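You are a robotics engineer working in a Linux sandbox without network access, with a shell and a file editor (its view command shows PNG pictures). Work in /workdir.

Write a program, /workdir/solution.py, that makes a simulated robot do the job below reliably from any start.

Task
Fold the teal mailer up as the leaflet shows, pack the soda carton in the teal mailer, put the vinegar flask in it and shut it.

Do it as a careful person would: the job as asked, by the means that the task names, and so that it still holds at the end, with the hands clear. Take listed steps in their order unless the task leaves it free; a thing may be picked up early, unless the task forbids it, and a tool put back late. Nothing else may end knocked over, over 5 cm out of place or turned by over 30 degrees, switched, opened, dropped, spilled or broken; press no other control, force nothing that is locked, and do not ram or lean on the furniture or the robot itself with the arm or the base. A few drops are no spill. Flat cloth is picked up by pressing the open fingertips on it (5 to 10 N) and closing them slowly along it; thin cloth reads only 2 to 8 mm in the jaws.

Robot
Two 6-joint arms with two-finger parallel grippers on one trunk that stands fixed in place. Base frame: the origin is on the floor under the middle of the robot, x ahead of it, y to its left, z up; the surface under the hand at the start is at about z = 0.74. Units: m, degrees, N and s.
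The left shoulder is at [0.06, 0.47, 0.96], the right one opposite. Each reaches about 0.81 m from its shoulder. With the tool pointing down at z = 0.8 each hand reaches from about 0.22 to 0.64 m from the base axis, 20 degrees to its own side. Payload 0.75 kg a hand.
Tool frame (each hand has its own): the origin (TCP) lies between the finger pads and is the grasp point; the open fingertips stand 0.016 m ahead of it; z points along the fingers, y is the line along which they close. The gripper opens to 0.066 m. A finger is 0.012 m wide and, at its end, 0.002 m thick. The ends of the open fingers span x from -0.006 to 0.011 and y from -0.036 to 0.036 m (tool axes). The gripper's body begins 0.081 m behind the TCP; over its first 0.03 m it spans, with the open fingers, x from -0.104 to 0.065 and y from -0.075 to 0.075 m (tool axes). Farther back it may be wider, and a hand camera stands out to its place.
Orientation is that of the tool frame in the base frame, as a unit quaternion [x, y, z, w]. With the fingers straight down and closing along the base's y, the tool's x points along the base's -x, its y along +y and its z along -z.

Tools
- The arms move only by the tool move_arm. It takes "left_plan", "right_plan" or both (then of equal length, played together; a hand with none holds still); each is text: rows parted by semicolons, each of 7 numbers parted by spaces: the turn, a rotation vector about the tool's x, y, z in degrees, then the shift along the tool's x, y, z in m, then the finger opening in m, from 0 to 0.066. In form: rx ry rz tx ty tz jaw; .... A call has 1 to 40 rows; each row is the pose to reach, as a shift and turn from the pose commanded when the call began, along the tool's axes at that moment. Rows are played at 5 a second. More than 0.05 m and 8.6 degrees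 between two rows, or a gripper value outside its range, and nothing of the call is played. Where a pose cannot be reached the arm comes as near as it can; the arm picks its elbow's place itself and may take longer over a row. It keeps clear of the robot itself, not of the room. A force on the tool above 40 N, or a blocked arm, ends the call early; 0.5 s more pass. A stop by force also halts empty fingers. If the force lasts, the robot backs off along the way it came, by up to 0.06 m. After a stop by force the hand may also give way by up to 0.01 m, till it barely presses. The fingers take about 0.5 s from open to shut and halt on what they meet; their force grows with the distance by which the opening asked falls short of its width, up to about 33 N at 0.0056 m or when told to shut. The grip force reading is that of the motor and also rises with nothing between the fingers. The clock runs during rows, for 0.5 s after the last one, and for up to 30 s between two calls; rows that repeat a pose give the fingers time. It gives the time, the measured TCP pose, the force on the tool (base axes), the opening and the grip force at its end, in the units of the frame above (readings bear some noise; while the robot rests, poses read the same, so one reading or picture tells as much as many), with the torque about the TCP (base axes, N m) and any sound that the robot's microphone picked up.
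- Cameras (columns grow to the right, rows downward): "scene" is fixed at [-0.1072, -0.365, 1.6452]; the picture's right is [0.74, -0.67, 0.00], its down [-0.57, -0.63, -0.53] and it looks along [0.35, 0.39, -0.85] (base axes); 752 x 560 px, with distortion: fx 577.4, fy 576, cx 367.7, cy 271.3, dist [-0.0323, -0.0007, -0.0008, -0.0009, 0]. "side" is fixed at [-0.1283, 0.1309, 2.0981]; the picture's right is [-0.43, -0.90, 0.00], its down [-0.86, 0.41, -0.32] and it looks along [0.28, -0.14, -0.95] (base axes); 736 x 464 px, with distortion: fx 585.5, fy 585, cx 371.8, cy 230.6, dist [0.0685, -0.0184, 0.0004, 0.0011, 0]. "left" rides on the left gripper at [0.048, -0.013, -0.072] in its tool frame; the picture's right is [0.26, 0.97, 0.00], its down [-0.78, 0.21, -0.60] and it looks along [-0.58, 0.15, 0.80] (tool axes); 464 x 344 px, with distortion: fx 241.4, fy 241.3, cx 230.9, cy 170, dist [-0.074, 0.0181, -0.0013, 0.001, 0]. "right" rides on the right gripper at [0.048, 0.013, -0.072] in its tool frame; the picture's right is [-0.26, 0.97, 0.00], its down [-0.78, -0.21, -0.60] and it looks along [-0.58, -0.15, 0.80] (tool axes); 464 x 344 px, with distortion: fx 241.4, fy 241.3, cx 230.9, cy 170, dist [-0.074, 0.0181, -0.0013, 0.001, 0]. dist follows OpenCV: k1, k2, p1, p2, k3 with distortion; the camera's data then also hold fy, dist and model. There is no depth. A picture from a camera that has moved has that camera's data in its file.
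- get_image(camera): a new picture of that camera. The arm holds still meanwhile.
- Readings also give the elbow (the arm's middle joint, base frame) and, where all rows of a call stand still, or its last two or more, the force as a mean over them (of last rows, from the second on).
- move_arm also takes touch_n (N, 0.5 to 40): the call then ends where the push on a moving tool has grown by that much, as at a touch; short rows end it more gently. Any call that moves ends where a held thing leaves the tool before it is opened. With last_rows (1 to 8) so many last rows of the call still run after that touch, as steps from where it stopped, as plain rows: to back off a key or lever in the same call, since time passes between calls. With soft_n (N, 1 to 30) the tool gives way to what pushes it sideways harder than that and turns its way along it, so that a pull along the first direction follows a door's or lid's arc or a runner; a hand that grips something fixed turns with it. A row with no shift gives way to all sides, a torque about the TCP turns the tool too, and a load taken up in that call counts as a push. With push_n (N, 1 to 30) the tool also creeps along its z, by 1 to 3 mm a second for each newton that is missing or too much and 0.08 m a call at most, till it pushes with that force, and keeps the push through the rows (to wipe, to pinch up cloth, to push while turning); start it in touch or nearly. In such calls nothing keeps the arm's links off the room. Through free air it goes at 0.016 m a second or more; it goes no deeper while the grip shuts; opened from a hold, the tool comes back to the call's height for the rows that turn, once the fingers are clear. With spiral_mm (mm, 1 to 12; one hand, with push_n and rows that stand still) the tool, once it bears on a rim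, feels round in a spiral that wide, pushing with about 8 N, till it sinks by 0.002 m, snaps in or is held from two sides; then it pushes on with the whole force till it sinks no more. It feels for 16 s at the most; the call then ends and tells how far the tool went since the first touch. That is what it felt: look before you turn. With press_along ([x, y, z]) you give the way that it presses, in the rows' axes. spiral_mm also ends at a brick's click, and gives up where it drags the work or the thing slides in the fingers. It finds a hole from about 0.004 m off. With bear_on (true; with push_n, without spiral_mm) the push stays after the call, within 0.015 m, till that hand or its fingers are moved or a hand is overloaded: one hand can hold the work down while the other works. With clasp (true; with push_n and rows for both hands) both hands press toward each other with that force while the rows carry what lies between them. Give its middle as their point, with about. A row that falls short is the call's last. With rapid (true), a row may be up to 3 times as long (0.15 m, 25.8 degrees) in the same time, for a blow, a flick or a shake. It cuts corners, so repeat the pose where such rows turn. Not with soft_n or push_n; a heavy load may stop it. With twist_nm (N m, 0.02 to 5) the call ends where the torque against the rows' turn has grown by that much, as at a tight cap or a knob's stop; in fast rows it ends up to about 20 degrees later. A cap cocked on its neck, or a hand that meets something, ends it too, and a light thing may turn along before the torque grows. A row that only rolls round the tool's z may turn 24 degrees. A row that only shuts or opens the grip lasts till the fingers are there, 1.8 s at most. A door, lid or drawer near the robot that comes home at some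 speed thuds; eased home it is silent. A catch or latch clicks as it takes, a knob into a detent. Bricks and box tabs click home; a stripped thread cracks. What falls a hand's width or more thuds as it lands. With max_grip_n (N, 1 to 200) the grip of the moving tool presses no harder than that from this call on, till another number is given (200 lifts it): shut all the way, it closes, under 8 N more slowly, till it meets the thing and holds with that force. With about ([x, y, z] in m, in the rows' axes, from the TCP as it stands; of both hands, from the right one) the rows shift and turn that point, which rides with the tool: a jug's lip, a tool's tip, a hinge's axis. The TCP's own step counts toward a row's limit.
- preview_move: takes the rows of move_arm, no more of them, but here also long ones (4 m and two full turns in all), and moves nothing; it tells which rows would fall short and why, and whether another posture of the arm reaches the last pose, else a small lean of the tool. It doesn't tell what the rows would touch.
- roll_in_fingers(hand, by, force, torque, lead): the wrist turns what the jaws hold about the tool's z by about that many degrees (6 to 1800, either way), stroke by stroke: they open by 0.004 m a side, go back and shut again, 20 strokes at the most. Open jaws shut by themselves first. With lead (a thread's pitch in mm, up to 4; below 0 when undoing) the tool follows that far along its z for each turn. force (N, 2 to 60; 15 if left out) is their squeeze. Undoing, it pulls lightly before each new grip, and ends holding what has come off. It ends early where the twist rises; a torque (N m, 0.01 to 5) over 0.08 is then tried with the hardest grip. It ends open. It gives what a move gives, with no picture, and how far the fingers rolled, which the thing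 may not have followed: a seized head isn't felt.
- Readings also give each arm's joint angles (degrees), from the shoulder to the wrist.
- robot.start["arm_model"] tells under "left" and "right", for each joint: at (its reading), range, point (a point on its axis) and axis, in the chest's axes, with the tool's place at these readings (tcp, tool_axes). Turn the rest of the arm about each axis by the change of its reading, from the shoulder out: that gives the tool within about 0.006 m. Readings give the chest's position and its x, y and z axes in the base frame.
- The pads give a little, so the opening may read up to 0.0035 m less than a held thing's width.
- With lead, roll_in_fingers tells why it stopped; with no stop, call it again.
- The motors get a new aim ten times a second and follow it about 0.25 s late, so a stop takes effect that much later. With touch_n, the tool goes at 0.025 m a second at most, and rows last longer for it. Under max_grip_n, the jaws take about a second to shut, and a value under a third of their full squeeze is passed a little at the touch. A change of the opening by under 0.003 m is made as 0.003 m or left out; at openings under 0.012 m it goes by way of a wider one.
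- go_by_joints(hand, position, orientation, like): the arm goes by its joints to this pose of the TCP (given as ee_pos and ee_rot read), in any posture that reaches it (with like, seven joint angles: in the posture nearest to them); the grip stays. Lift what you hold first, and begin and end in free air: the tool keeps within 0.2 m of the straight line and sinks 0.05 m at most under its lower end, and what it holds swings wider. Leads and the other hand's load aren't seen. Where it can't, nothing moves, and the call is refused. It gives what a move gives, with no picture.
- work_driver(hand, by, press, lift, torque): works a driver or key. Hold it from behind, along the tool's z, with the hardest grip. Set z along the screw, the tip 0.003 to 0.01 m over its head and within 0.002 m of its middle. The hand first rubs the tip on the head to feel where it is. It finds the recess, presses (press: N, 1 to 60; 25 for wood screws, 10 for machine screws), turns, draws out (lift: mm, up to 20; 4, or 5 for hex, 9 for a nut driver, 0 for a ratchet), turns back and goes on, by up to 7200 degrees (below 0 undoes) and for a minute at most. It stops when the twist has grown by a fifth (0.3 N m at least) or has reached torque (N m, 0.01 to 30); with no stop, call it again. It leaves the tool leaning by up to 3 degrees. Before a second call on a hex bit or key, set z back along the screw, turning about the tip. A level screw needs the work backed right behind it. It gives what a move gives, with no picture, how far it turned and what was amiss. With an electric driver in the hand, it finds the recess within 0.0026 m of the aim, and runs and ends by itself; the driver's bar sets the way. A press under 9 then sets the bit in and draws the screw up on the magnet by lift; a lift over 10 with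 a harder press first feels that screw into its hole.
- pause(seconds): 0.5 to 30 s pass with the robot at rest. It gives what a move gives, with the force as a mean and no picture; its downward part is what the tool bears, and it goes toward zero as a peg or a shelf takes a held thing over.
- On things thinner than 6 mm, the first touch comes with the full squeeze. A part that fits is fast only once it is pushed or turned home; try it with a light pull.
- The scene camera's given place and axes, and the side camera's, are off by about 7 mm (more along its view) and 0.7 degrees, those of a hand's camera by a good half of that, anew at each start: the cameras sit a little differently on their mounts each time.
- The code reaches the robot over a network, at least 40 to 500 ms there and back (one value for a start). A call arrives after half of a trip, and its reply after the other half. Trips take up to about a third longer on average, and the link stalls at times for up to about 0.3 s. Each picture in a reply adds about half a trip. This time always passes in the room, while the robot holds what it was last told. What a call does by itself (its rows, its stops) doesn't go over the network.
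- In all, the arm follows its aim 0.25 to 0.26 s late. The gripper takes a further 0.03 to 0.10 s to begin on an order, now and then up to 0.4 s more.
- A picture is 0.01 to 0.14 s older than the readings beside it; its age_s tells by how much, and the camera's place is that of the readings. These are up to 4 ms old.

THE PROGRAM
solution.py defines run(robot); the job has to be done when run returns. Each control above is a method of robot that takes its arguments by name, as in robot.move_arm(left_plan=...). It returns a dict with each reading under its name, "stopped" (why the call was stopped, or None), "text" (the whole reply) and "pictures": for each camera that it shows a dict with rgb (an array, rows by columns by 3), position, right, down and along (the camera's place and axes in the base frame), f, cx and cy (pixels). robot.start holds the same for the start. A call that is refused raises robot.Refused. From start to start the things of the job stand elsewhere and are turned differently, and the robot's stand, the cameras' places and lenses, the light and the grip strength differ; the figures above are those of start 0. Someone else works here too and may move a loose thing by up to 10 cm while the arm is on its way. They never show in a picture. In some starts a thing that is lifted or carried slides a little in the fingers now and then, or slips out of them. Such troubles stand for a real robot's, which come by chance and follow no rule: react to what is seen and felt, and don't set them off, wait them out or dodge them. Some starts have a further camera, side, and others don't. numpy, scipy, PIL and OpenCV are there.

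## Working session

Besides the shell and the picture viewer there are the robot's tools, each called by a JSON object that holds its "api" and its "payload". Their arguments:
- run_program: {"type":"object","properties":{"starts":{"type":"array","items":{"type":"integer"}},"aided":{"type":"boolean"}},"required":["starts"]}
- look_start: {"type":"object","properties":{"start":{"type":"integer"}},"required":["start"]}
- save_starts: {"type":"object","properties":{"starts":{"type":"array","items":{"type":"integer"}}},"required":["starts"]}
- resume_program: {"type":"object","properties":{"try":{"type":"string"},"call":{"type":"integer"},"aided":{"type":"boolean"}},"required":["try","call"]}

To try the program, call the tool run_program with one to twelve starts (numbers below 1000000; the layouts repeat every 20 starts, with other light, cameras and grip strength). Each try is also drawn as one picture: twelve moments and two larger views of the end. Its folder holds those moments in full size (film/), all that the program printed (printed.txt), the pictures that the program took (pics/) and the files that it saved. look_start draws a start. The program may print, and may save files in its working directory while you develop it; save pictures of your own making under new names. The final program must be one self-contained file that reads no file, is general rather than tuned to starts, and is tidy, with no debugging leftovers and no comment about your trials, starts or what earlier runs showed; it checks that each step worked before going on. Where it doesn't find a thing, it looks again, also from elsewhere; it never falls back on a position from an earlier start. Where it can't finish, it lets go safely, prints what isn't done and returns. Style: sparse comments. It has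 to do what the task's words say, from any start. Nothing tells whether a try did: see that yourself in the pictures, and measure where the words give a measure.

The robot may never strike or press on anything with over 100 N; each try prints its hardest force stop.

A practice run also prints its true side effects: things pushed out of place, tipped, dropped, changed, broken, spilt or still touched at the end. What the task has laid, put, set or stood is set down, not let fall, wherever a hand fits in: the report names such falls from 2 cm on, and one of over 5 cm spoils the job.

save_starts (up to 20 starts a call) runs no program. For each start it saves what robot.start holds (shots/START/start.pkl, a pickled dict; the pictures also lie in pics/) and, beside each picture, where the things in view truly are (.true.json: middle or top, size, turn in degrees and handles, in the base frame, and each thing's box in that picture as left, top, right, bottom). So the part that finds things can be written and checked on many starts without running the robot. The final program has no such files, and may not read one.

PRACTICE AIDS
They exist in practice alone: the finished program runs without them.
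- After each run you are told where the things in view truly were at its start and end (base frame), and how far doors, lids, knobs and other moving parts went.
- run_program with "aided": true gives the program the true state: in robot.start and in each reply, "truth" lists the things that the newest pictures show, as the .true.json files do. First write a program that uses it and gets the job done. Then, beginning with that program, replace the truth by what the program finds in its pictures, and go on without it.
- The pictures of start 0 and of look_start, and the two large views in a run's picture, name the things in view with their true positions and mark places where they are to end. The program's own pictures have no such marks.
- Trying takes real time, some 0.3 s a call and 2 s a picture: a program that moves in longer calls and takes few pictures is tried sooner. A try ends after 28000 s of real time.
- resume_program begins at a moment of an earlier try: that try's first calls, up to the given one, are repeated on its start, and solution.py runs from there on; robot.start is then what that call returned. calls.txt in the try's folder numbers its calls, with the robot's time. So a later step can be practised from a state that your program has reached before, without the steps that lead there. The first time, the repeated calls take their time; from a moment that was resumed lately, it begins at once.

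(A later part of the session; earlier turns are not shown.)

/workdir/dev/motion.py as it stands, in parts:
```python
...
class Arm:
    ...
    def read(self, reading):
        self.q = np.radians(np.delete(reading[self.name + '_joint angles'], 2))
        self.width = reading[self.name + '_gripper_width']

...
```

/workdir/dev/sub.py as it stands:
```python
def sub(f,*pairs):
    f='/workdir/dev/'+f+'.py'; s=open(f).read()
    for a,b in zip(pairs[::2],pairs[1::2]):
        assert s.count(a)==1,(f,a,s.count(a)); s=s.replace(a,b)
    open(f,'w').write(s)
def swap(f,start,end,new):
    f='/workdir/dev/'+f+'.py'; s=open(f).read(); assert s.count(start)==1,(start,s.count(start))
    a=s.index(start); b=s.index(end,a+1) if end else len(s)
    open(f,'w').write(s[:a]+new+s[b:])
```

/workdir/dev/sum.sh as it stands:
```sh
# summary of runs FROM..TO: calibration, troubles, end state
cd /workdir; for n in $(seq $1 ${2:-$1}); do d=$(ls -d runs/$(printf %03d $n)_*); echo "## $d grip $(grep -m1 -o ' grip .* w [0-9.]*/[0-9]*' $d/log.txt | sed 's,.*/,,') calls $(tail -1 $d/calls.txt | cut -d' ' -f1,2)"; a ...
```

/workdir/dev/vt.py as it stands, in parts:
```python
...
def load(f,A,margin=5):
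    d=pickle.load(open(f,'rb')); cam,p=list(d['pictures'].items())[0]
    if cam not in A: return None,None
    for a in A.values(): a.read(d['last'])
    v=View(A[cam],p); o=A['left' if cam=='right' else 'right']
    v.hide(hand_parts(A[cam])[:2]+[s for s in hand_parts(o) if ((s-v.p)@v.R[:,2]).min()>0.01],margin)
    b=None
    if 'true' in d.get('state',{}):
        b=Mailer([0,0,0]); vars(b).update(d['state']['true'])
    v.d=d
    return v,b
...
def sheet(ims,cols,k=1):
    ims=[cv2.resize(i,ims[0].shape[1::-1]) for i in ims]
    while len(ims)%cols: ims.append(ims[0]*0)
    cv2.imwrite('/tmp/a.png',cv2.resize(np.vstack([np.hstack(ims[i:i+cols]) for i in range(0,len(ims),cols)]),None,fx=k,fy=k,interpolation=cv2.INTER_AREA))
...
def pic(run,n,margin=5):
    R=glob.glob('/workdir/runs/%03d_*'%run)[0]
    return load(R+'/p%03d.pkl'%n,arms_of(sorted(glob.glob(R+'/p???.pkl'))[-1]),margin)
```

{"api": "run_program", "payload": {"starts": [0,7,18,3], "aided": true}}

```text
start 0: the program ran to its end; ended at 807 s after 350 calls; force stops 0; side effects: none; picture: runs/049_start0/film.png
truly, at the start (base frame, m): teal mailer middle [0.292, 0.03, 0.75], turned -90.0 degrees; soda carton middle [0.244, 0.327, 0.764], turned 52.0 degrees; teal mailer inside top [0.296, 0.03, 0.752], turned -90.0 degrees; vinegar flask middle [0.28, -0.332, 0.761], turned -28.0 degrees; teal mailer right back ear middle [0.377, -0.085, 0.75], turned to 0.0 degrees (shut 90.0, open 0.0); teal mailer right outer wall middle [0.292, -0.093, 0.75], turned to 0.0 degrees (shut 90.0, open 0.0); teal mailer right wall top middle [0.292, -0.126, 0.75], turned to -0.0 degrees (shut 90.0, open 0.0); teal mailer right inner wall middle [0.292, -0.158, 0.75], turned to -0.0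 degrees (shut 90.0, open 0.0); teal mailer right front ear middle [0.207, -0.085, 0.75], turned to -0.0 degrees (shut 90.0, open 0.0); teal mailer right lid wing middle [0.463, -0.074, 0.75], turned to 0.0 degrees (shut 90.0, open 0.0); teal mailer back wall middle [0.378, 0.03, 0.75], turned to -0.0 degrees (shut 90.0, open 0.0); cleaning kit board middle [0.37, 0.03, 0.744], turned -90.0 degrees; teal mailer left outer wall middle [0.292, 0.153, 0.75], turned to 0.0 degrees (shut 90.0, open 0.0); teal mailer lid middle [0.462, 0.03, 0.75], turned to -0.0 degrees (shut 90.0, open 0.0); teal mailer left wall top middle [0.292, 0.186, 0.75], turned to -0.0 degrees (shut 90.0, open 0.0); teal mailer front wall middle [0.206, 0.03, 0.75], turned to 0.0 degrees (shut 90.0, open 0.0)
truly, at the end (base frame, m): teal mailer middle [0.358, 0.001, 0.75], turned -88.0 degrees; soda carton middle [0.366, 0.032, 0.767], turned 2.0 degrees; teal mailer inside top [0.362, 0.001, 0.752], turned -88.0 degrees; vinegar flask middle [0.366, -0.034, 0.764], turned 0.0 degrees; teal mailer left wall top middle [0.356, 0.091, 0.809], turned to 91.0 degrees (shut 90.0, open 0.0); teal mailer right wall top middle [0.361, -0.089, 0.81], turned to 82.8 degrees (shut 90.0, open 0.0); teal mailer left outer wall middle [0.356, 0.095, 0.78], turned to 89.5 degrees (shut 90.0, open 0.0); teal mailer left front ear middle [0.324, 0.09, 0.779], turned to 89.5 degrees (shut 90.0, open 0.0); teal mailer left lid wing middle [0.357, 0.083, 0.786], turned to 90.6 degrees (shut 90.0, open 0.0); teal mailer right outer wall middle [0.361, -0.092, 0.78], turned to 89.6 degrees (shut 90.0, open 0.0); teal mailer left inner wall middle [0.356, 0.088, 0.78], turned to 88.3 degrees (shut 90.0, open 0.0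); teal mailer right front ear middle [0.329, -0.09, 0.779], turned to 89.5 degrees (shut 90.0, open 0.0); teal mailer right inner wall middle [0.361, -0.085, 0.781], turned to 96.4 degrees (shut 90.0, open 0.0); teal mailer right lid wing middle [0.361, -0.079, 0.786], turned to 93.6 degrees (shut 90.0, open 0.0); teal mailer left back ear middle [0.387, 0.092, 0.778], turned to 89.5 degrees (shut 90.0, open 0.0); teal mailer right back ear middle [0.392, -0.088, 0.778], turned to 89.5 degrees (shut 90.0, open 0.0)
truly, parts that move: teal mailer right back ear turns from 90 (shut) to 0 (open) degrees: 0 at the start, 0 to 168.2 on the way, 89.5 at the end; teal mailer right outer wall turns from 90 (shut) to 0 (open) degrees: 0 at the start, -1.9 to 90.5 on the way, 89.6 at the end; teal mailer right wall top turns from 90 (shut) to 0 (open) degrees: -0 at the start, -0.2 to 98.8 on the way, 82.8 at the end; teal mailer right inner wall turns from 90 (shut) to 0 (open) degrees: -0 at the start, -0 to 108.1 on the way, 96.4 at the end; teal mailer right front ear turns from 90 (shut) to 0 (open) degrees: -0 at the start, -28.2 to 172 on the way, 89.5 at the end; teal mailer right lid wing turns from 90 (shut) to 0 (open) degrees: 0 at the start, 0 to 172 on the way, 93.6 at the end; teal mailer back wall turns from 90 (shut) to 0 (open) degrees: -0 at the start, -0 to 91.3 on the way, 91.2 at the end; teal mailer left outer wall turns from 90 (shut) to 0 (open) degrees: 0 at the start, -1.5 to 90.5 on the way, 89.5 at the end
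The mailer is folded, packed and shut.

start 7: the program ran to its end; ended at 96 s after 66 calls; force stops 4, the hardest at 48 N; side effects: none; picture: runs/049_start7/film.png
truly, at the start (base frame, m): teal mailer middle [0.292, -0.07, 0.75], turned -90.0 degrees; soda carton middle [0.382, 0.296, 0.764], turned -177.0 degrees; teal mailer inside top [0.296, -0.07, 0.752], turned -90.0 degrees; vinegar flask middle [0.409, -0.375, 0.761], turned 122.0 degrees; teal mailer left outer wall middle [0.292, 0.053, 0.75], turned to 0.0 degrees (shut 90.0, open 0.0); teal mailer left wall top middle [0.292, 0.086, 0.75], turned to -0.0 degrees (shut 90.0, open 0.0); teal mailer left inner wall middle [0.292, 0.118, 0.75], turned to -0.0 degrees (shut 90.0, open 0.0); teal mailer left front ear middle [0.207, 0.045, 0.75], turned to -0.0 degrees (shut 90.0, open 0.0); teal mailer left back ear middle [0.377, 0.045, 0.75], turned to 0.0 degrees (shut 90.0, open 0.0); teal mailer right outer wall middle [0.292, -0.193, 0.75], turned to 0.0 degrees (shut 90.0, open 0.0); teal mailer right wall top middle [0.292, -0.226, 0.75], turned to -0.0 degrees (shut 90.0, open 0.0); teal mailer right back ear middle [0.377, -0.185, 0.75], turned to 0.0 degrees (shut 90.0, open 0.0); teal mailer right inner wall middle [0.292, -0.258, 0.75], turned to -0.0 degrees (shut 90.0, open 0.0); teal mailer right front ear middle [0.207, -0.185, 0.75], turned to -0.0 degrees (shut 90.0, open 0.0); teal mailer back wall middle [0.378, -0.07, 0.75], turned to -0.0 degrees (shut 90.0, open 0.0); teal mailer front wall middle [0.206, -0.07, 0.75], turned to 0.0 degrees (shut 90.0, open 0.0)
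truly, at the end (base frame, m): teal mailer middle [0.292, -0.07, 0.75], turned -90.0 degrees; soda carton middle [0.384, 0.295, 0.764], turned -177.0 degrees; teal mailer inside top [0.296, -0.07, 0.752], turned -90.0 degrees; vinegar flask middle [0.409, -0.375, 0.761], turned 122.0 degrees; teal mailer left inner wall middle [0.292, 0.118, 0.75], turned to -0.0 degrees (shut 90.0, open 0.0); teal mailer left wall top middle [0.292, 0.086, 0.75], turned to -0.0 degrees (shut 90.0, open 0.0); teal mailer left back ear middle [0.377, 0.045, 0.75], turned to 0.0 degrees (shut 90.0, open 0.0); teal mailer left outer wall middle [0.292, 0.053, 0.75], turned to 0.0 degrees (shut 90.0, open 0.0); teal mailer left lid wing middle [0.463, 0.033, 0.75], turned to 0.0 degrees (shut 90.0, open 0.0); teal mailer right inner wall middle [0.292, -0.258, 0.75], turned to -0.0 degrees (shut 90.0, open 0.0); teal mailer right wall top middle [0.292, -0.226, 0.75], turned to -0.0 degrees (shut 90.0, open 0.0); teal mailer right outer wall middle [0.292, -0.193, 0.75], turned to 0.0 degrees (shut 90.0, open 0.0); teal mailer right front ear middle [0.207, -0.185, 0.75], turned to -0.0 degrees (shut 90.0, open 0.0); teal mailer left front ear middle [0.207, 0.045, 0.75], turned to -0.0 degrees (shut 90.0, open 0.0); teal mailer right back ear middle [0.377, -0.185, 0.75], turned to 0.0 degrees (shut 90.0, open 0.0); teal mailer back wall middle [0.378, -0.07, 0.75], turned to -0.0 degrees (shut 90.0, open 0.0)
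truly, parts that move: teal mailer left outer wall turns from 90 (shut) to 0 (open) degrees: 0 at the start, 0 to 0 on the way, 0 at the end; teal mailer left wall top turns from 90 (shut) to 0 (open) degrees: -0 at the start, -0 to -0 on the way, -0 at the end; teal mailer left inner wall turns from 90 (shut) to 0 (open) degrees: -0 at the start, -0 to -0 on the way, -0 at the end; teal mailer left front ear turns from 90 (shut) to 0 (open) degrees: -0 at the start, -0 to -0 on the way, -0 at the end; teal mailer left back ear turns from 90 (shut) to 0 (open) degrees: 0 at the start, 0 to 0 on the way, 0 at the end; teal mailer right outer wall turns from 90 (shut) to 0 (open) degrees: 0 at the start, 0 to 0 on the way, 0 at the end; teal mailer right wall top turns from 90 (shut) to 0 (open) degrees: -0 at the start, -0 to -0 on the way, -0 at the end; teal mailer right back ear turns from 90 (shut) to 0 (open) degrees: 0 at the start, 0 to 0 on the way, 0 at the end
Trying to make room for folding: a move ended early: stopped in row 5 (left hand): the force on the tool passed its limit at 40 N (the readings are from after t
Trying to make room for folding: a move ended early: stopped in row 5 (left hand): the force on the tool passed its limit at 48 N (the readings are from after t
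Trying to make room for folding: a move ended early: stopped in row 5 (left hand): the force on the tool passed its limit at 47 N (the readings are from after t
Trying to make room for folding: a move ended early: stopped in row 5 (left hand): the force on the tool passed its limit at 43 N (the readings are from after t
Not done: make room for folding, fold the left back ear, fold the right back ear, raise the back and front walls, fold the front wall and its left ear, roll in

start 18: the program ran to its end; ended at 885 s after 335 calls; force stops 1, the hardest at 40 N; side effects: none; picture: runs/049_start18/film.png
truly, at the start (base frame, m): teal mailer middle [0.34, 0.056, 0.75], turned -90.0 degrees; soda carton middle [0.335, 0.333, 0.764], turned 31.0 degrees; teal mailer inside top [0.344, 0.056, 0.752], turned -90.0 degrees; vinegar flask middle [0.299, -0.216, 0.761], turned -179.0 degrees; teal mailer left wall top middle [0.339, 0.211, 0.75], turned to -0.0 degrees (shut 90.0, open 0.0); teal mailer left inner wall middle [0.339, 0.244, 0.75], turned to -0.0 degrees (shut 90.0, open 0.0); teal mailer left outer wall middle [0.339, 0.179, 0.75], turned to 0.0 degrees (shut 90.0, open 0.0); teal mailer left back ear middle [0.424, 0.171, 0.75], turned to -0.0 degrees (shut 90.0, open 0.0); teal mailer left front ear middle [0.255, 0.17, 0.75], turned to -0.0 degrees (shut 90.0, open 0.0); teal mailer left lid wing middle [0.511, 0.16, 0.75], turned to 0.0 degrees (shut 90.0, open 0.0); teal mailer back wall middle [0.426, 0.056, 0.75], turned to -0.0 degrees (shut 90.0, open 0.0); teal mailer right front ear middle [0.255, -0.06, 0.75], turned to -0.0 degrees (shut 90.0, open 0.0); cleaning kit board middle [0.418, 0.056, 0.744], turned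 -90.0 degrees; teal mailer right wall top middle [0.34, -0.1, 0.75], turned to -0.0 degrees (shut 90.0, open 0.0); teal mailer right outer wall middle [0.34, -0.067, 0.75], turned to 0.0 degrees (shut 90.0, open 0.0); teal mailer right inner wall middle [0.34, -0.133, 0.75], turned to -0.0 degrees (shut 90.0, open 0.0)
truly, at the end (base frame, m): teal mailer middle [0.362, 0.007, 0.75], turned -90.0 degrees; soda carton middle [0.363, 0.034, 0.767], turned 1.0 degrees; teal mailer inside top [0.366, 0.007, 0.752], turned -90.0 degrees; vinegar flask middle [0.471, -0.049, 0.761], turned 7.0 degrees; teal mailer left lid wing middle [0.42, 0.111, 0.865], turned to -1.3 degrees (shut 90.0, open 0.0); teal mailer left wall top middle [0.362, 0.097, 0.809], turned to 91.7 degrees (shut 90.0, open 0.0); teal mailer left outer wall middle [0.362, 0.1, 0.78], turned to 89.5 degrees (shut 90.0, open 0.0); teal mailer left back ear middle [0.394, 0.097, 0.779], turned to 89.5 degrees (shut 90.0, open 0.0); teal mailer left inner wall middle [0.362, 0.093, 0.78], turned to 87.6 degrees (shut 90.0, open 0.0); teal mailer left front ear middle [0.331, 0.097, 0.778], turned to 89.5 degrees (shut 90.0, open 0.0); teal mailer right lid wing middle [0.419, -0.097, 0.865], turned to 1.3 degrees (shut 90.0, open 0.0); teal mailer tuck flap middle [0.419, 0.007, 0.945], turned to 0.3 degrees (shut 90.0, open 0.0); teal mailer right wall top middle [0.363, -0.083, 0.81], turned to 81.1 degrees (shut 90.0, open 0.0); teal mailer lid middle [0.419, 0.007, 0.864], turned to 0.0 degrees (shut 90.0, open 0.0); cleaning kit board middle [0.418, 0.056, 0.744], turned -90.0 degrees; teal mailer right outer wall middle [0.363, -0.087, 0.78], turned to 89.6 degrees (shut 90.0, open 0.0)
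truly, parts that move: teal mailer left wall top turns from 90 (shut) to 0 (open) degrees: -0 at the start, -0.2 to 98.3 on the way, 91.7 at the end; teal mailer left inner wall turns from 90 (shut) to 0 (open) degrees: -0 at the start, -0 to 110.3 on the way, 87.6 at the end; teal mailer left outer wall turns from 90 (shut) to 0 (open) degrees: 0 at the start, -3.7 to 90.4 on the way, 89.5 at the end; teal mailer left back ear turns from 90 (shut) to 0 (open) degrees: -0 at the start, -0 to 170 on the way, 89.5 at the end; teal mailer left front ear turns from 90 (shut) to 0 (open) degrees: -0 at the start, -23.9 to 171.3 on the way, 89.5 at the end; teal mailer left lid wing turns from 90 (shut) to 0 (open) degrees: 0 at the start, -1.4 to 0.2 on the way, -1.3 at the end; teal mailer back wall turns from 90 (shut) to 0 (open) degrees: -0 at the start, -0 to 91.3 on the way, 89.9 at the end; teal mailer right front ear turns from 90 (shut) to 0 (open) degrees: -0 at the start, -23.9 to 172 on the way, 89.5 at the end
Trying to put the vinegar flask in: a move ended early: stopped in row 8 (right hand): the force on the tool passed its limit at 40 N (the readings are from aft
Trying to put the vinegar flask in: the right hand cannot reach [ 0.5 -0.   0.9].
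Trying to put the vinegar flask in: the right hand cannot reach [ 0.5 -0.   0.9].
Trying to put the vinegar flask in: the right hand cannot reach [ 0.5 -0.   0.9].
Not done: put the vinegar flask in, fold the left wing, fold the right wing, shut the mailer.

start 3: the program ran to its end; ended at 685 s after 279 calls; force stops 2, the hardest at 41 N; side effects: none; picture: runs/049_start3/film.png
truly, at the start (base frame, m): teal mailer middle [0.342, 0.08, 0.75], turned -90.0 degrees; soda carton middle [0.439, 0.368, 0.764], turned 65.0 degrees; teal mailer inside top [0.346, 0.08, 0.752], turned -90.0 degrees; vinegar flask middle [0.309, -0.242, 0.761], turned 150.0 degrees; teal mailer left back ear middle [0.427, 0.195, 0.75], turned to 0.0 degrees (shut 90.0, open 0.0); teal mailer left inner wall middle [0.342, 0.268, 0.75], turned to -0.0 degrees (shut 90.0, open 0.0); teal mailer left wall top middle [0.342, 0.236, 0.75], turned to -0.0 degrees (shut 90.0, open 0.0); teal mailer left lid wing middle [0.513, 0.184, 0.75], turned to 0.0 degrees (shut 90.0, open 0.0); teal mailer left outer wall middle [0.342, 0.203, 0.75], turned to 0.0 degrees (shut 90.0, open 0.0); teal mailer right front ear middle [0.257, -0.035, 0.75], turned to -0.0 degrees (shut 90.0, open 0.0); teal mailer right wall top middle [0.342, -0.076, 0.75], turned to -0.0 degrees (shut 90.0, open 0.0); teal mailer right outer wall middle [0.342, -0.043, 0.75], turned to 0.0 degrees (shut 90.0, open 0.0); teal mailer right inner wall middle [0.342, -0.108, 0.75], turned to -0.0 degrees (shut 90.0, open 0.0); teal mailer left front ear middle [0.257, 0.195, 0.75], turned to -0.0 degrees (shut 90.0, open 0.0); teal mailer back wall middle [0.428, 0.08, 0.75], turned to -0.0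 degrees (shut 90.0, open 0.0); teal mailer lid middle [0.512, 0.08, 0.75], turned to -0.0 degrees (shut 90.0, open 0.0)
truly, at the end (base frame, m): teal mailer middle [0.374, -0.002, 0.75], turned -98.0 degrees; soda carton middle [0.439, 0.368, 0.764], turned 65.0 degrees; teal mailer inside top [0.378, -0.002, 0.752], turned -98.0 degrees; vinegar flask middle [0.504, -0.28, 0.761], turned 0.0 degrees; teal mailer left inner wall middle [0.394, 0.151, 0.813], turned to 5.4 degrees (shut 90.0, open 0.0); teal mailer right front ear middle [0.296, -0.107, 0.778], turned to -5.9 degrees (shut 90.0, open 0.0); teal mailer right back ear middle [0.42, -0.1, 0.788], turned to 86.0 degrees (shut 90.0, open 0.0); teal mailer right outer wall middle [0.358, -0.124, 0.751], turned to 0.2 degrees (shut 90.0, open 0.0); teal mailer left wall top middle [0.393, 0.144, 0.781], turned to 45.0 degrees (shut 90.0, open 0.0); teal mailer right wall top middle [0.354, -0.156, 0.751], turned to 0.0 degrees (shut 90.0, open 0.0); teal mailer left outer wall middle [0.39, 0.117, 0.764], turned to 27.6 degrees (shut 90.0, open 0.0); teal mailer left front ear middle [0.35, 0.092, 0.782], turned to 89.3 degrees (shut 90.0, open 0.0); teal mailer front wall middle [0.314, 0.006, 0.779], turned to 81.1 degrees (shut 90.0, open 0.0); teal mailer right inner wall middle [0.349, -0.188, 0.751], turned to 0.0 degrees (shut 90.0, open 0.0); teal mailer left back ear middle [0.444, 0.08, 0.788], turned to 88.4 degrees (shut 90.0, open 0.0); teal mailer back wall middle [0.451, -0.012, 0.772], turned to 46.1 degrees (shut 90.0, open 0.0)
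truly, parts that move: teal mailer left back ear turns from 90 (shut) to 0 (open) degrees: 0 at the start, 0 to 171.9 on the way, 88.4 at the end; teal mailer left inner wall turns from 90 (shut) to 0 (open) degrees: -0 at the start, -0 to 17.4 on the way, 5.4 at the end; teal mailer left wall top turns from 90 (shut) to 0 (open) degrees: -0 at the start, -0.1 to 111.1 on the way, 45 at the end; teal mailer left lid wing turns from 90 (shut) to 0 (open) degrees: 0 at the start, -1.5 to 0.1 on the way, -1.4 at the end; teal mailer left outer wall turns from 90 (shut) to 0 (open) degrees: 0 at the start, -0.6 to 70.5 on the way, 27.6 at the end; teal mailer right front ear turns from 90 (shut) to 0 (open) degrees: -0 at the start, -17.9 to 0.7 on the way, -5.9 at the end; teal mailer right wall top turns from 90 (shut) to 0 (open) degrees: -0 at the start, -0 to 0.1 on the way, 0 at the end; teal mailer right outer wall turns from 90 (shut) to 0 (open) degrees: 0 at the start, 0 to 1.1 on the way, 0.2 at the end
Trying to make room for folding: a move was refused: row 1 steps farther than a row can; nothing moved.
Trying to roll in the left wall: a move ended early: stopped in row 3 (left hand): the force on the tool passed its limit at 41 N (the readings are from after t
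Trying to roll in the left wall: a move ended early: stopped in row 11 (left hand): the force on the tool passed its limit at 40 N (the readings are from after 
Trying to roll in the left wall: the tabs did not click home.
Trying to roll in the left wall: the tabs did not click home.
Not done: roll in the left wall, fold the right front ear, roll in the right wall, pack the soda carton, put the vinegar flask in, fold the left wing, fold the
```

```bash
cd /workdir; sh dev/sum.sh 49 52
```

```text
## runs/049_start0
runs/049_start18
runs/049_start3
runs/049_start7 grip  calls 
30 CAL [296.  -64.2 749.2] err [4.  5.8 0.2] 1.3 ag 3333 0.86 min 0.73 [-1.
35   !! stopped : stopped in row 5 (left hand): the force on the tool passed its limit at 40 N (the readings are from after the st
35 Trying to make room for folding: a move ended early: stopped in row 5 (left hand): the force on the tool passed its limit at 40 N (the readings are fr
44   !! stopped : stopped in row 5 (left hand): the force on the tool passed its limit at 48 N (the readings are from after the st
44 Trying to make room for folding: a move ended early: stopped in row 5 (left hand): the force on the tool passed its limit at 48 N (the readings are fr
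53   !! stopped : stopped in row 5 (left hand): the force on the tool passed its limit at 47 N (the readings are from after the st
53 Trying to make room for folding: a move ended early: stopped in row 5 (left hand): the force on the tool passed its limit at 47 N (the readings are fr
62   !! stopped : stopped in row 5 (left hand): the force on the tool passed its limit at 43 N (the readings are from after the st
62 Trying to make room for folding: a move ended early: stopped in row 5 (left hand): the force on the tool passed its limit at 43 N (the readings are fr
66 Not done: make room for folding, fold the left back ear, fold the right back ear, raise the back and front walls, fold the front wall and its left ear
##  grip  calls 
##  grip  calls 
##  grip  calls grep: runs/049_start0: Is a directory
grep: runs/049_start18: Is a directory
grep: runs/049_start3: Is a directory
tail: option used in invalid context -- 1
awk: warning: command line argument `runs/049_start0' is a directory: skipped
awk: warning: command line argument `runs/049_start18' is a directory: skipped
awk: warning: command line argument `runs/049_start3' is a directory: skipped
ls: cannot access 'runs/050_*': No such file or directory
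grep: /log.txt: No such file or directory
tail: cannot open '/calls.txt' for reading: No such file or directory
awk: fatal: cannot open file `/log.txt' for reading: No such file or directory
ls: cannot access 'runs/051_*': No such file or directory
grep: /log.txt: No such file or directory
tail: cannot open '/calls.txt' for reading: No such file or directory
awk: fatal: cannot open file `/log.txt' for reading: No such file or directory
ls: cannot access 'runs/052_*': No such file or directory
grep: /log.txt: No such file or directory
tail: cannot open '/calls.txt' for reading: No such file or directory
awk: fatal: cannot open file `/log.txt' for reading: No such file or directory
```

```bash
cd /workdir; cat > dev/sum.sh <<'E'
# summary of a run's starts: calibration, troubles, end state
cd /workdir; for d in runs/$(printf %03d $1)_*; do echo "## $d grip $(grep -o ' w [0-3]\.[0-9]/[0-9]*' $d/log.txt | sed 's,.*/,,' | sort -n | tail -1) calls $(tail -1 $d/calls.txt | cut -d' ' -f1,2) $(grep -m1 CAL $d/log.txt | grep -o 'err.*min ....')"; awk '/^[0-9]/{n=$1} /^Trying|^Not done|^CRASH/{sub(/Trying to /,""); sub(/a move ended early: stopped in/,""); print " ", n, substr($0,1,110)}' $d/log.txt; done
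E
cat > dev/log.sh <<'E'
# usage: log.sh RUN START FROM TO [width] ; HIDE=regex drops lines
cd /workdir; awk -v a=$3 -v b=$4 '/^[0-9]/{n=$1} n>=a && n<=b' runs/$(printf %03d $1)_start$2/log.txt | sed -E "s,(board${NOITEM:+|carton|flask}) [^ ]+ ?,,g" | grep -v "${HIDE:-| $}" | grep -v 'pic [a-z]* $' | cut -c1-${5:-130}
E
for d in runs/049_*; do echo $d $(stat -c %y $d/p002.pkl | cut -c12-19) $(stat -c %y $d/hist.pkl | cut -c12-19); done; stat -c %y solution.py; sh dev/sum.sh 49 | grep '##'; sh dev/log.sh 49 3 30 60; sh dev/log.sh 49 3 150 205
```

```text
runs/049_start0 11:55:07 12:14:03
runs/049_start18 11:55:08 12:14:38
runs/049_start3 11:55:08 12:10:25
runs/049_start7 11:55:06 11:56:10
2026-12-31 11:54:45.645559650 +0000
## runs/049_start0 grip 34 calls 350 807.4 err [ 6.  -1.   0.8] 0.1 ag 3214 0.84 min 0.73
## runs/049_start18 grip 34 calls 335 884.8 err [ 2.5 -3.6  1.5] 0.2 ag 3339 0.87 min 0.75
## runs/049_start3 grip 34 calls 278 685.2 err [-1.4 -0.6  0.8] -0.3 ag 3382 0.84 min 0.78
## runs/049_start7 grip  calls 66 95.7 err [4.  5.8 0.2] 1.3 ag 3333 0.86 min 0.73
30 CAL [340.6  79.4 749.8] err [-1.4 -0.6  0.8] -0.3 ag 3382 0.84 min 0.78 [-0.8 -0.2 -0.2  2.2  0.9 -3.1] [ 0.2  1.1 -0.3] [-1.2 
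== 1 make room for folding after call 30 t 47.9
Trying to make room for folding: a move was refused: row 1 steps farther than a row can; nothing moved.
== 1 make room for folding after call 37 t 63.1
45 grip r -30,-322,8 e -2,-2,-1 F 1,2,6 w 45.6/9 | flask 308,-244,760/150/0
46 pick r -30,-322,20 e -1,0,-2 F 3,4,-7 w 45.6/9 | flask 308,-244,772/150/0
47 set_down r 161,-359,8 e -1,-1,1 F -6,-4,4 w 45.6/9 | flask 504,-280,760/0/0
52 LOOK lr 341,79,-0.1 err -1.4,-1.4,-0.1 ag 660 0.85 0s
56 crank l 0,20,3 e 8,10,1 F -5,14,14 w 66.0/0 | box 343,19,3.0
57 let_go l 0,20,3 e 3,2,2 F -4,9,4 w 66.0/0 | box 347,15,2.5
58 let_go l 0,27,42 e 0,1,2 F 7,-10,-5 w 66.0/0 | box 351,15,1.0
59 look l -20,170,115 e 2,-2,1 F 6,-7,-2 w 66.0/0 | box 352,15,1.0
150 front_ear l -39,86,75 e 0,2,-1 F -2,0,-6 w 62.0/0 | Lfe 89 FRONT 85 box 362,1,-0.5
152 LOOK l 361,-1,-0.4 err -1.1,-1.6,-0.1 ag 214 0.88 FRONT 85(85) Lfe 89(89) Rfe 0(-6) 1s
153 let_go r 21,-32,3 e -1,-1,-1 F -4,-6,7 w 0.0/26 | box 363,1,-0.5
157 LOOK lr 361,-1,-0.5 err -1.7,-1.4,-0.1 ag 543 0.90 Rfe 0(-6) 0s
== 6 roll in the left wall after call 157 t 379.1
161 grip r -60,-38,39 e 0,1,0 F -3,-4,5 w 2.2/33 | box 363,1,0.0
162 crank r -60,-38,39 e -3,2,0 F 5,8,-4 w 2.2/33 | box 363,-18,3.5
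163 look l -20,200,115 e -2,0,-1 F 0,0,3 w 65.1/0 | box 363,-17,1.5
164 LOOK l 361,-18,1.2 err -1.6,-1.6,-0.2 ag 247 0.98 Rfe 0(-6) Rbe 90(86) 0s
166 pin l -10,180,3 e 2,1,0 F 2,0,9 w 0.0/25 | FRONT 86 Lo -1
167 heel_over r -57,-18,82 e -2,-2,-1 F 5,9,-3 w 2.2/33 | Lo 19 tilt 19 box 363,-11,1.5
169 let_go l -10,213,76 e -1,-2,-2 F 8,-5,-4 w 0.0/26 | box 363,-10,1.5
170 heel_over r -57,-39,39 e 0,1,1 F -1,0,6 w 2.2/33 | FRONT 85 Ro 1 Lo 16 tilt 1 box 365,-14,1.5
171 crank r -57,-39,39 e 0,0,1 F -3,-6,3 w 2.2/33 | FRONT 86 Ro 0 tilt 0 box 374,1,-0.5
172 let_go r -57,-39,39 e 0,0,-1 F -5,-7,3 w 30.4/0 | FRONT 85 box 370,1,-0.5
176 LOOK lr 368,-1,-0.5 err -1.4,-1.7,-0.1 ag 556 0.90 Lo 16(16) Lt -2(0) Li 3(0) Rfe 0(-6) 1s
179 grip r 51,-95,34 e 1,0,2 F 9,6,0 w 1.9/33 | Rbe 80 box 370,-0,-0.5
180 crank r 26,-90,16 e 1,-2,3 F 0,-1,8 w 1.9/33 | Rbe 88 Ro 1 BACK 87 FRONT 84 box 373,-1,-2.5
181 bear r 26,-90,16 e 0,-2,-1 F -1,-5,14 w 1.9/33 | BACK 92 box 374,-1,-2.5
183 LOOK l 373,-3,-2.4 err -1.2,-2.4,0.1 ag 236 0.96 BACK 91(92) Lo 16(16) Lt -2(0) Li 4(0) Rfe 0(-6) Rbe 93(88) 1s
186 side_wall l -12,83,99 e 31,40,-3 F -10,32,9 w 0.0/24 | Rbe 89 Li 12 Lt 12 Lo 58 tilt 1 box 390,-18,-7.0
187 side_wall l -12,81,33 e 7,-6,25 F -12,18,28 w 34.7/0 | Rbe 100 Lt 92 Li 17 Lo 67 Ro 0 Lbe 89 Lfe 101 Lw -1 tilt 0 box 384,-31,
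188 side_wall l -12,83,12 e 9,-12,48 F 5,-7,1 w 31.3/0 | Rbe 99 Lt 91 Lo 68 Lfe 104 box 378,-29,4.5
188   !! stopped : stopped in row 3 (left hand): the force on the tool passed its limit at 41 N (the readings are from after the s
Trying to roll in the left wall: a move ended early: stopped in row 3 (left hand): the force on the tool passed its limit at 41 N 
189 let_go l -3,72,60 e 1,1,0 F 7,-10,-2 w 50.8/0 | Lt 90 Li 15 Lo 70 Lfe 89 box 379,-29,4.5
190 let_go l -9,80,114 e -1,2,-2 F 0,-2,-6 w 50.8/0 | Li 7 Lt 50 Lbe 88 box 378,-29,5.0
191 let_go r 39,-108,13 e 0,-2,-3 F 0,-1,3 w 21.7/0 | Rbe 86 BACK 46 Lo 36 box 377,-30,5.5
195 LOOK lr 376,-31,5.2 err -1.2,-0.9,-0.1 ag 471 0.85 BACK 45(46) Lfe 86(89) Lo 36(36) Lt 39(50) Li 19(7) Rfe 0(-6) 2s
199 grip r -60,0,39 e 0,-2,-1 F -2,-3,3 w 1.9/32 | FRONT 85
200 crank r -60,0,39 e 1,0,0 F -4,-12,2 w 1.9/33 | tilt 1 box 366,-8,1.5
201 let_go r -60,0,39 e 2,0,0 F -3,-9,2 w 29.8/0 | FRONT 84 Lo 35 tilt 0 box 367,2,1.5
202 let_go r -65,0,84 e 3,1,3 F 1,2,-6 w 29.8/0 | box 368,3,0.5
205 LOOK lr 367,2,0.6 err -1.2,-1.3,-0.1 ag 552 0.89 BACK 45(46) Lfe 86(89) Lo 35(35) Lt 41(50) Li 17(7) Rfe 0(-6) Rbe 88(86) 1s
== 6 roll in the left wall after call 205 t 482.4
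```

```bash
cd /workdir; HIDE=xx sh dev/log.sh 49 3 31 44; HIDE=xx sh dev/log.sh 49 18 300 318; for s in 0 18 3; do echo "# $s"; NOITEM=1 sh dev/log.sh 49 $s 30 400 | grep "side_wall\|seat\|steady\|heard\|bear\|lean_lid" | sed -E 's/ F [^ ]+//; s/ box [^ ]+//' | head -$([ $s = 3 ] && echo 0 || echo 30); done
```

```text
31 locate l -12,251,210 e 0,2,2 F 0,0,-5 w 66.0/0 | 
Trying to make room for folding: a move was refused: row 1 steps farther than a row can; nothing moved.
34 let_go l -12,252,212 e 1,0,0 F 2,0,-4 w 66.0/0 | 
35 let_go l 2,252,265 e 1,1,-2 F -10,3,-4 w 66.0/0 | 
36 let_go r -35,-126,93 e 0,0,0 F 2,3,-5 w 66.0/0 | 
37 let_go r -33,-158,138 e 2,0,0 F 6,7,-4 w 66.0/0 | 
== 1 make room for folding after call 37 t 63.1
38 locate l -12,251,210 e 2,0,0 F 8,-3,1 w 66.0/0 | 
40 locate r -9,-409,210 e 1,0,1 F 1,1,-4 w 66.0/0 | 
42 pick r -30,-322,58 e 0,0,-3 F 1,1,4 w 66.0/0 | 
44 pick r -30,-322,8 e -1,-1,0 F 1,1,4 w 66.0/0 | 
300 reach l -56,0,84 e 0,1,0 F -4,7,1 w 29.6/0 | 
301 take l -56,0,39 e -1,0,0 F 1,-2,3 w 29.6/0 | 
302 grip l -56,0,39 e 0,0,0 F 2,-2,6 w 1.8/33 | LID 1
303 crank l -56,0,39 e 0,2,-1 F -5,14,3 w 1.8/33 | Li 88 BACK 90 LID 0 carton 364,34,768/1/0 flask 470,-48,760/7/0 box 350,14,-6.5
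304 let_go l -56,0,39 e 0,1,-2 F -5,12,1 w 29.8/0 | flask 472,-48,760/7/0 box 363,6,0.5
305 let_go l -56,0,84 e -1,0,1 F 0,0,-6 w 29.8/0 | box 362,7,0.0
306 look l -20,170,115 e 3,1,0 F 7,-5,-2 w 65.6/0 | 
306 look r -20,-170,115 e -1,-1,1 F -6,-3,1 w 65.4/0 | 
308 LOOK lr 364,4,-0.2 err 1.9,-3.4,-0.4 ag 331 0.97 Lt 84(92) Li 96(88) Rt 84(81) 0s
== 10 put the vinegar flask in after call 308 t 823.0
309 locate r -33,-334,209 e 0,0,1 F -7,-2,-3 w 65.4/0 | 
311 reach l 0,300,130 e 0,-1,0 F 0,-1,-4 w 65.6/0 | 
Trying to put the vinegar flask in: the right hand cannot reach [ 0.5 -0.   0.9].
312 let_go l 0,299,130 e 1,1,0 F 0,0,-5 w 65.6/0 | 
313 let_go l 0,309,184 e 1,0,0 F 1,-1,-4 w 65.6/0 | 
314 let_go r -31,-334,210 e 0,0,1 F -7,-2,-2 w 65.4/0 | 
315 let_go r -17,-334,264 e -1,0,1 F -7,-3,-3 w 65.4/0 | 
316 look l -20,170,115 e -1,1,-3 F -1,2,2 w 65.6/0 | 
316 look r -20,-170,115 e 1,-1,-1 F 1,-1,3 w 65.4/0 | 
318 LOOK lr 364,3,-0.2 err 1.8,-3.5,-0.3 ag 326 0.99 Lt 84(92) Li 96(88) Rt 84(81) 0s
== 10 put the vinegar flask in after call 318 t 845.4
# 0
166 bear r 26,-90,16 e 1,-1,0 w 1.8/33 | Rbe 88 BACK 87
171 side_wall l -12,83,99 e 2,3,0 w 0.0/25 | Rbe 92 Li 6 Lt 7 Lo 90 Lbe 90 BACK 88
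172 side_wall l -12,81,33 e 2,-8,18 w 36.0/3 | Lt 81 Li 31 Ro 1 Lfe 117 Lbe 93
173 side_wall l -12,84,12 e 1,-5,7 w 26.1/3 | Li 62 Lo 89 Rbe 93 Lt 98 Lfe 90 Lbe 89 BACK 89 FRONT 90
175 seat l -12,89,12 e 2,-3,7 w 8.7/33 | Lo 90 Li 109 Rbe 92 Lt 71 Lbe 90
176 seat l -12,89,12 e 0,0,0 w 9.6/4 | Li 108 Rbe 91 Lt 72
181 steady l -5,87,64 e -2,-3,0 w 60.0/1 | Lt 94 Rbe 87 Li 86
181   !! heard : click, click
196 lean_lid r 95,-50,121 e -9,8,0 w 0.0/26 | LID -19 BACK 85
197 lean_lid r 25,-50,130 e -2,0,-1 w 0.0/25 | LID -6
239 side_wall r -12,-83,99 e 3,-3,0 w 0.0/25 | Ri 8 Rt 10 Ro 90 Rfe 90 Rbe 90
240 side_wall r -12,-81,33 e 2,2,3 w 35.4/1 | Rt 99 Ri 31 Li 88 Rbe 94
241 side_wall r -12,-83,12 e 4,0,5 w 26.4/3 | Ri 60 Rbe 93
243 seat r -12,-89,12 e 4,2,6 w 18.0/24 | Ri 87 Ro 89 Rt 81 Rbe 89
244 seat r -12,-89,12 e 4,-2,5 w 8.1/33 | Ri 108 Ro 90 Rt 72 Rbe 90
245 seat r -12,-89,12 e -2,-3,-8 w 8.4/19 | Ri 98 Rt 82
245   !! heard : click, click
296 bear r 71,-45,189 e 0,-1,-3 w 1.8/33 | TUCK 1
# 18
174 bear r 26,-90,16 e 1,2,-1 w 1.9/30 | Rbe 89 BACK 87 tilt 0
179 side_wall l -12,83,99 e 2,1,-2 w 0.0/24 | Rbe 92 Li 6 Lt 8 Lo 90 Lbe 90
180 side_wall l -12,81,33 e 2,-5,4 w 35.5/1 | Lt 98 Rbe 93 Li 36 Lo 89 Lfe 92 Ro 1 BACK 89
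181 side_wall l -12,84,12 e 0,-5,2 w 27.5/1 | Li 62 Lfe 89 Lbe 89 FRONT 87
183 seat l -12,90,12 e 3,-3,3 w 8.5/33 | Lo 90 Li 110 Lfe 90 Lt 70 Lbe 90 Ro 0 BACK 90
184 seat l -12,90,12 e 0,0,-1 w 10.2/2 | Li 105 Rbe 91 Lt 75
189 steady l -5,87,64 e -3,-4,0 w 61.3/1 | Lt 94 Li 85
189   !! heard : click, click
202 bear l -15,90,35 e 0,0,-1 w 8.3/33 | BACK 90
204 lean_lid r 95,-50,121 e -7,6,0 w 0.0/26 | LID -19 BACK 85
205 lean_lid r 25,-50,130 e -1,2,-1 w 0.0/25 | LID -6
247 side_wall r -12,-83,99 e 2,-3,-1 w 0.0/24 | Ri 8 Rt 10 Ro 90 Rbe 90
248 side_wall r -12,-81,33 e 1,1,1 w 33.6/2 | Rt 98 Ri 38 Ro 88 Li 87 Rfe 89
249 side_wall r -12,-84,12 e 1,0,2 w 25.9/4 | Ri 62 Rfe 90 Ro 89 Li 88
251 seat r -12,-90,12 e 3,-1,3 w 8.2/32 | Ro 90 Ri 109 Rt 71
252 seat r -12,-90,12 e 1,-3,-4 w 8.5/19 | Ri 101 Li 87 Rt 79
253   !! heard : click, click
# 3
```

```bash
cd /workdir; HIDE=xx sh dev/log.sh 49 18 283 296; grep -o "^[0-9]* .*flask [^ ]*" runs/049_start18/log.txt | sed -E 's/^([0-9]+ [a-z_]+).*flask/\1/' | tr '\n' ';'; echo; for s in 0 18 3; do grep "front_wall" runs/049_start$s/log.txt | sed -E 's/ F [^ ]+//; s/ box [^ ]+//'; done
```

```text
283 reach l 0,300,130 e 0,-1,1 F 0,-1,-6 w 63.8/0 | box 362,5,0.5
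284 pick r 135,-280,58 e 0,0,0 F 0,1,3 w 65.9/0 | 
286 pick r 135,-280,8 e 0,-1,1 F -2,-1,3 w 65.9/0 | 
287 grip r 135,-280,8 e 0,-2,-1 F 2,0,3 w 45.8/9 | flask 500,-274,760/-180/0
288 pick r 135,-280,20 e -1,-2,-2 F 1,0,-7 w 45.8/9 | flask 500,-274,772/-180/0
289 pack r -10,-200,22 e 1,0,-1 F 6,6,-6 w 45.8/9 | Rw 1 BACK 91 LID -3 carton 324,28,768/-33/0 flask 352,-194,776/0/0 box 301,5,-
290 pack r 2,-34,73 e -1,-2,-1 F -6,-10,1 w 45.8/9 | LID 0 TUCK 0 carton 308,104,768/-44/0 flask 360,-28,826/0/1 box 291,100,-36.0
291 set_down r 2,-34,11 e -12,29,47 F 3,3,2 w 45.8/10 | LID 12 carton 312,108,768/-44/0 flask 348,0,810/2/6 box 287,89,-45.5
291   !! stopped : stopped in row 8 (right hand): the force on the tool passed its limit at 40 N (the readings are from after the 
Trying to put the vinegar flask in: a move ended early: stopped in row 8 (right hand): the force on the tool passed its limit at 4
292 let_go l 3,299,135 e 2,0,2 F -1,0,-5 w 63.8/0 | LID 11 box 287,89,-46.0
293 let_go l 2,309,189 e 1,0,1 F 0,0,-4 w 63.8/0 | 
294 let_go r -10,-5,58 e 1,0,2 F 2,5,-5 w 65.4/0 | LID 7 carton 306,116,768/-44/0 flask 348,0,760/-1/0 box 284,92,-47.0
295 let_go r -18,-10,112 e 2,-1,1 F 2,-1,-5 w 65.4/0 | LID 4 box 283,95,-46.0
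296 look l -20,170,115 e -1,2,-1 F 1,0,4 w 63.8/0 | LID 2 box 283,96,-46.0
296 look r -20,-170,115 e 0,-1,1 F 6,8,-2 w 65.4/0 | 
1 gauge 300,-216,760/-179/0;38 grip 300,-214,760/-179/0;39 pick 298,-216,776/-179/0;40 set_down 500,-276,762/-180/0;41 set_down 500,-276,760/-180/0;287 grip 500,-274,760/-180/0;288 pick 500,-274,772/-180/0;289 pack 352,-194,776/0/0;290 pack 360,-28,826/0/1;291 set_down 348,0,810/2/6;294 let_go 348,0,760/-1/0;303 crank 470,-48,760/7/0;304 let_go 472,-48,760/7/0;
125 front_wall l -53,64,45 e 1,-2,1 w 0.0/26 | FRONT 107
126 front_wall l -22,64,32 e -4,1,1 w 0.0/26 | Lfe -13 FRONT 142 Ro 0 Rfe -13
128 front_wall l -96,64,71 e 3,0,1 w 0.0/26 | FRONT 87 carton 244,328,764/51/0
133 front_wall l -53,64,45 e -1,-2,1 w 0.0/24 | FRONT 105 Ro 0
134 front_wall l -22,64,32 e -4,2,0 w 0.0/25 | Lfe -11 FRONT 142 Rfe -11
136 front_wall l -97,64,71 e 0,-2,0 w 0.0/24 | Lfe -10 FRONT 86 Rfe -10
140 front_wall l -53,64,45 e -2,0,-2 w 0.0/24 | FRONT 102
141 front_wall l -22,64,32 e -5,-2,0 w 0.0/23 | Lfe -9 FRONT 140 Ro 0 Rfe -9
143 front_wall l -96,64,71 e 1,-2,0 w 0.0/24 | Lfe -6 FRONT 84 Rfe -6
```

```bash
cd /workdir
cat > /tmp/c.py <<'E'
exec(open('/workdir/dev/vt.py').read())
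ims=[]
for R in sorted(glob.glob('/workdir/runs/049_*'))+['/workdir/runs/048_start2']:
    seen=set()
    for f in sorted(glob.glob(R+'/p???.pkl')):
        d=pickle.load(open(f,'rb')); cam,p=list(d['pictures'].items())[0]
        if d['where'] in('locate','pick') and (cam,d['where']) not in seen:
            seen.add((cam,d['where'])); im=np.ascontiguousarray(p['rgb'][::-1,::-1,::-1]); cv2.putText(im,f[18:-4],(4,14),0,0.5,(0,0,255),1); ims.append(im)
sheet(ims[:16],4,0.8)
E
python3 /tmp/c.py
```

```text
(no output)
```

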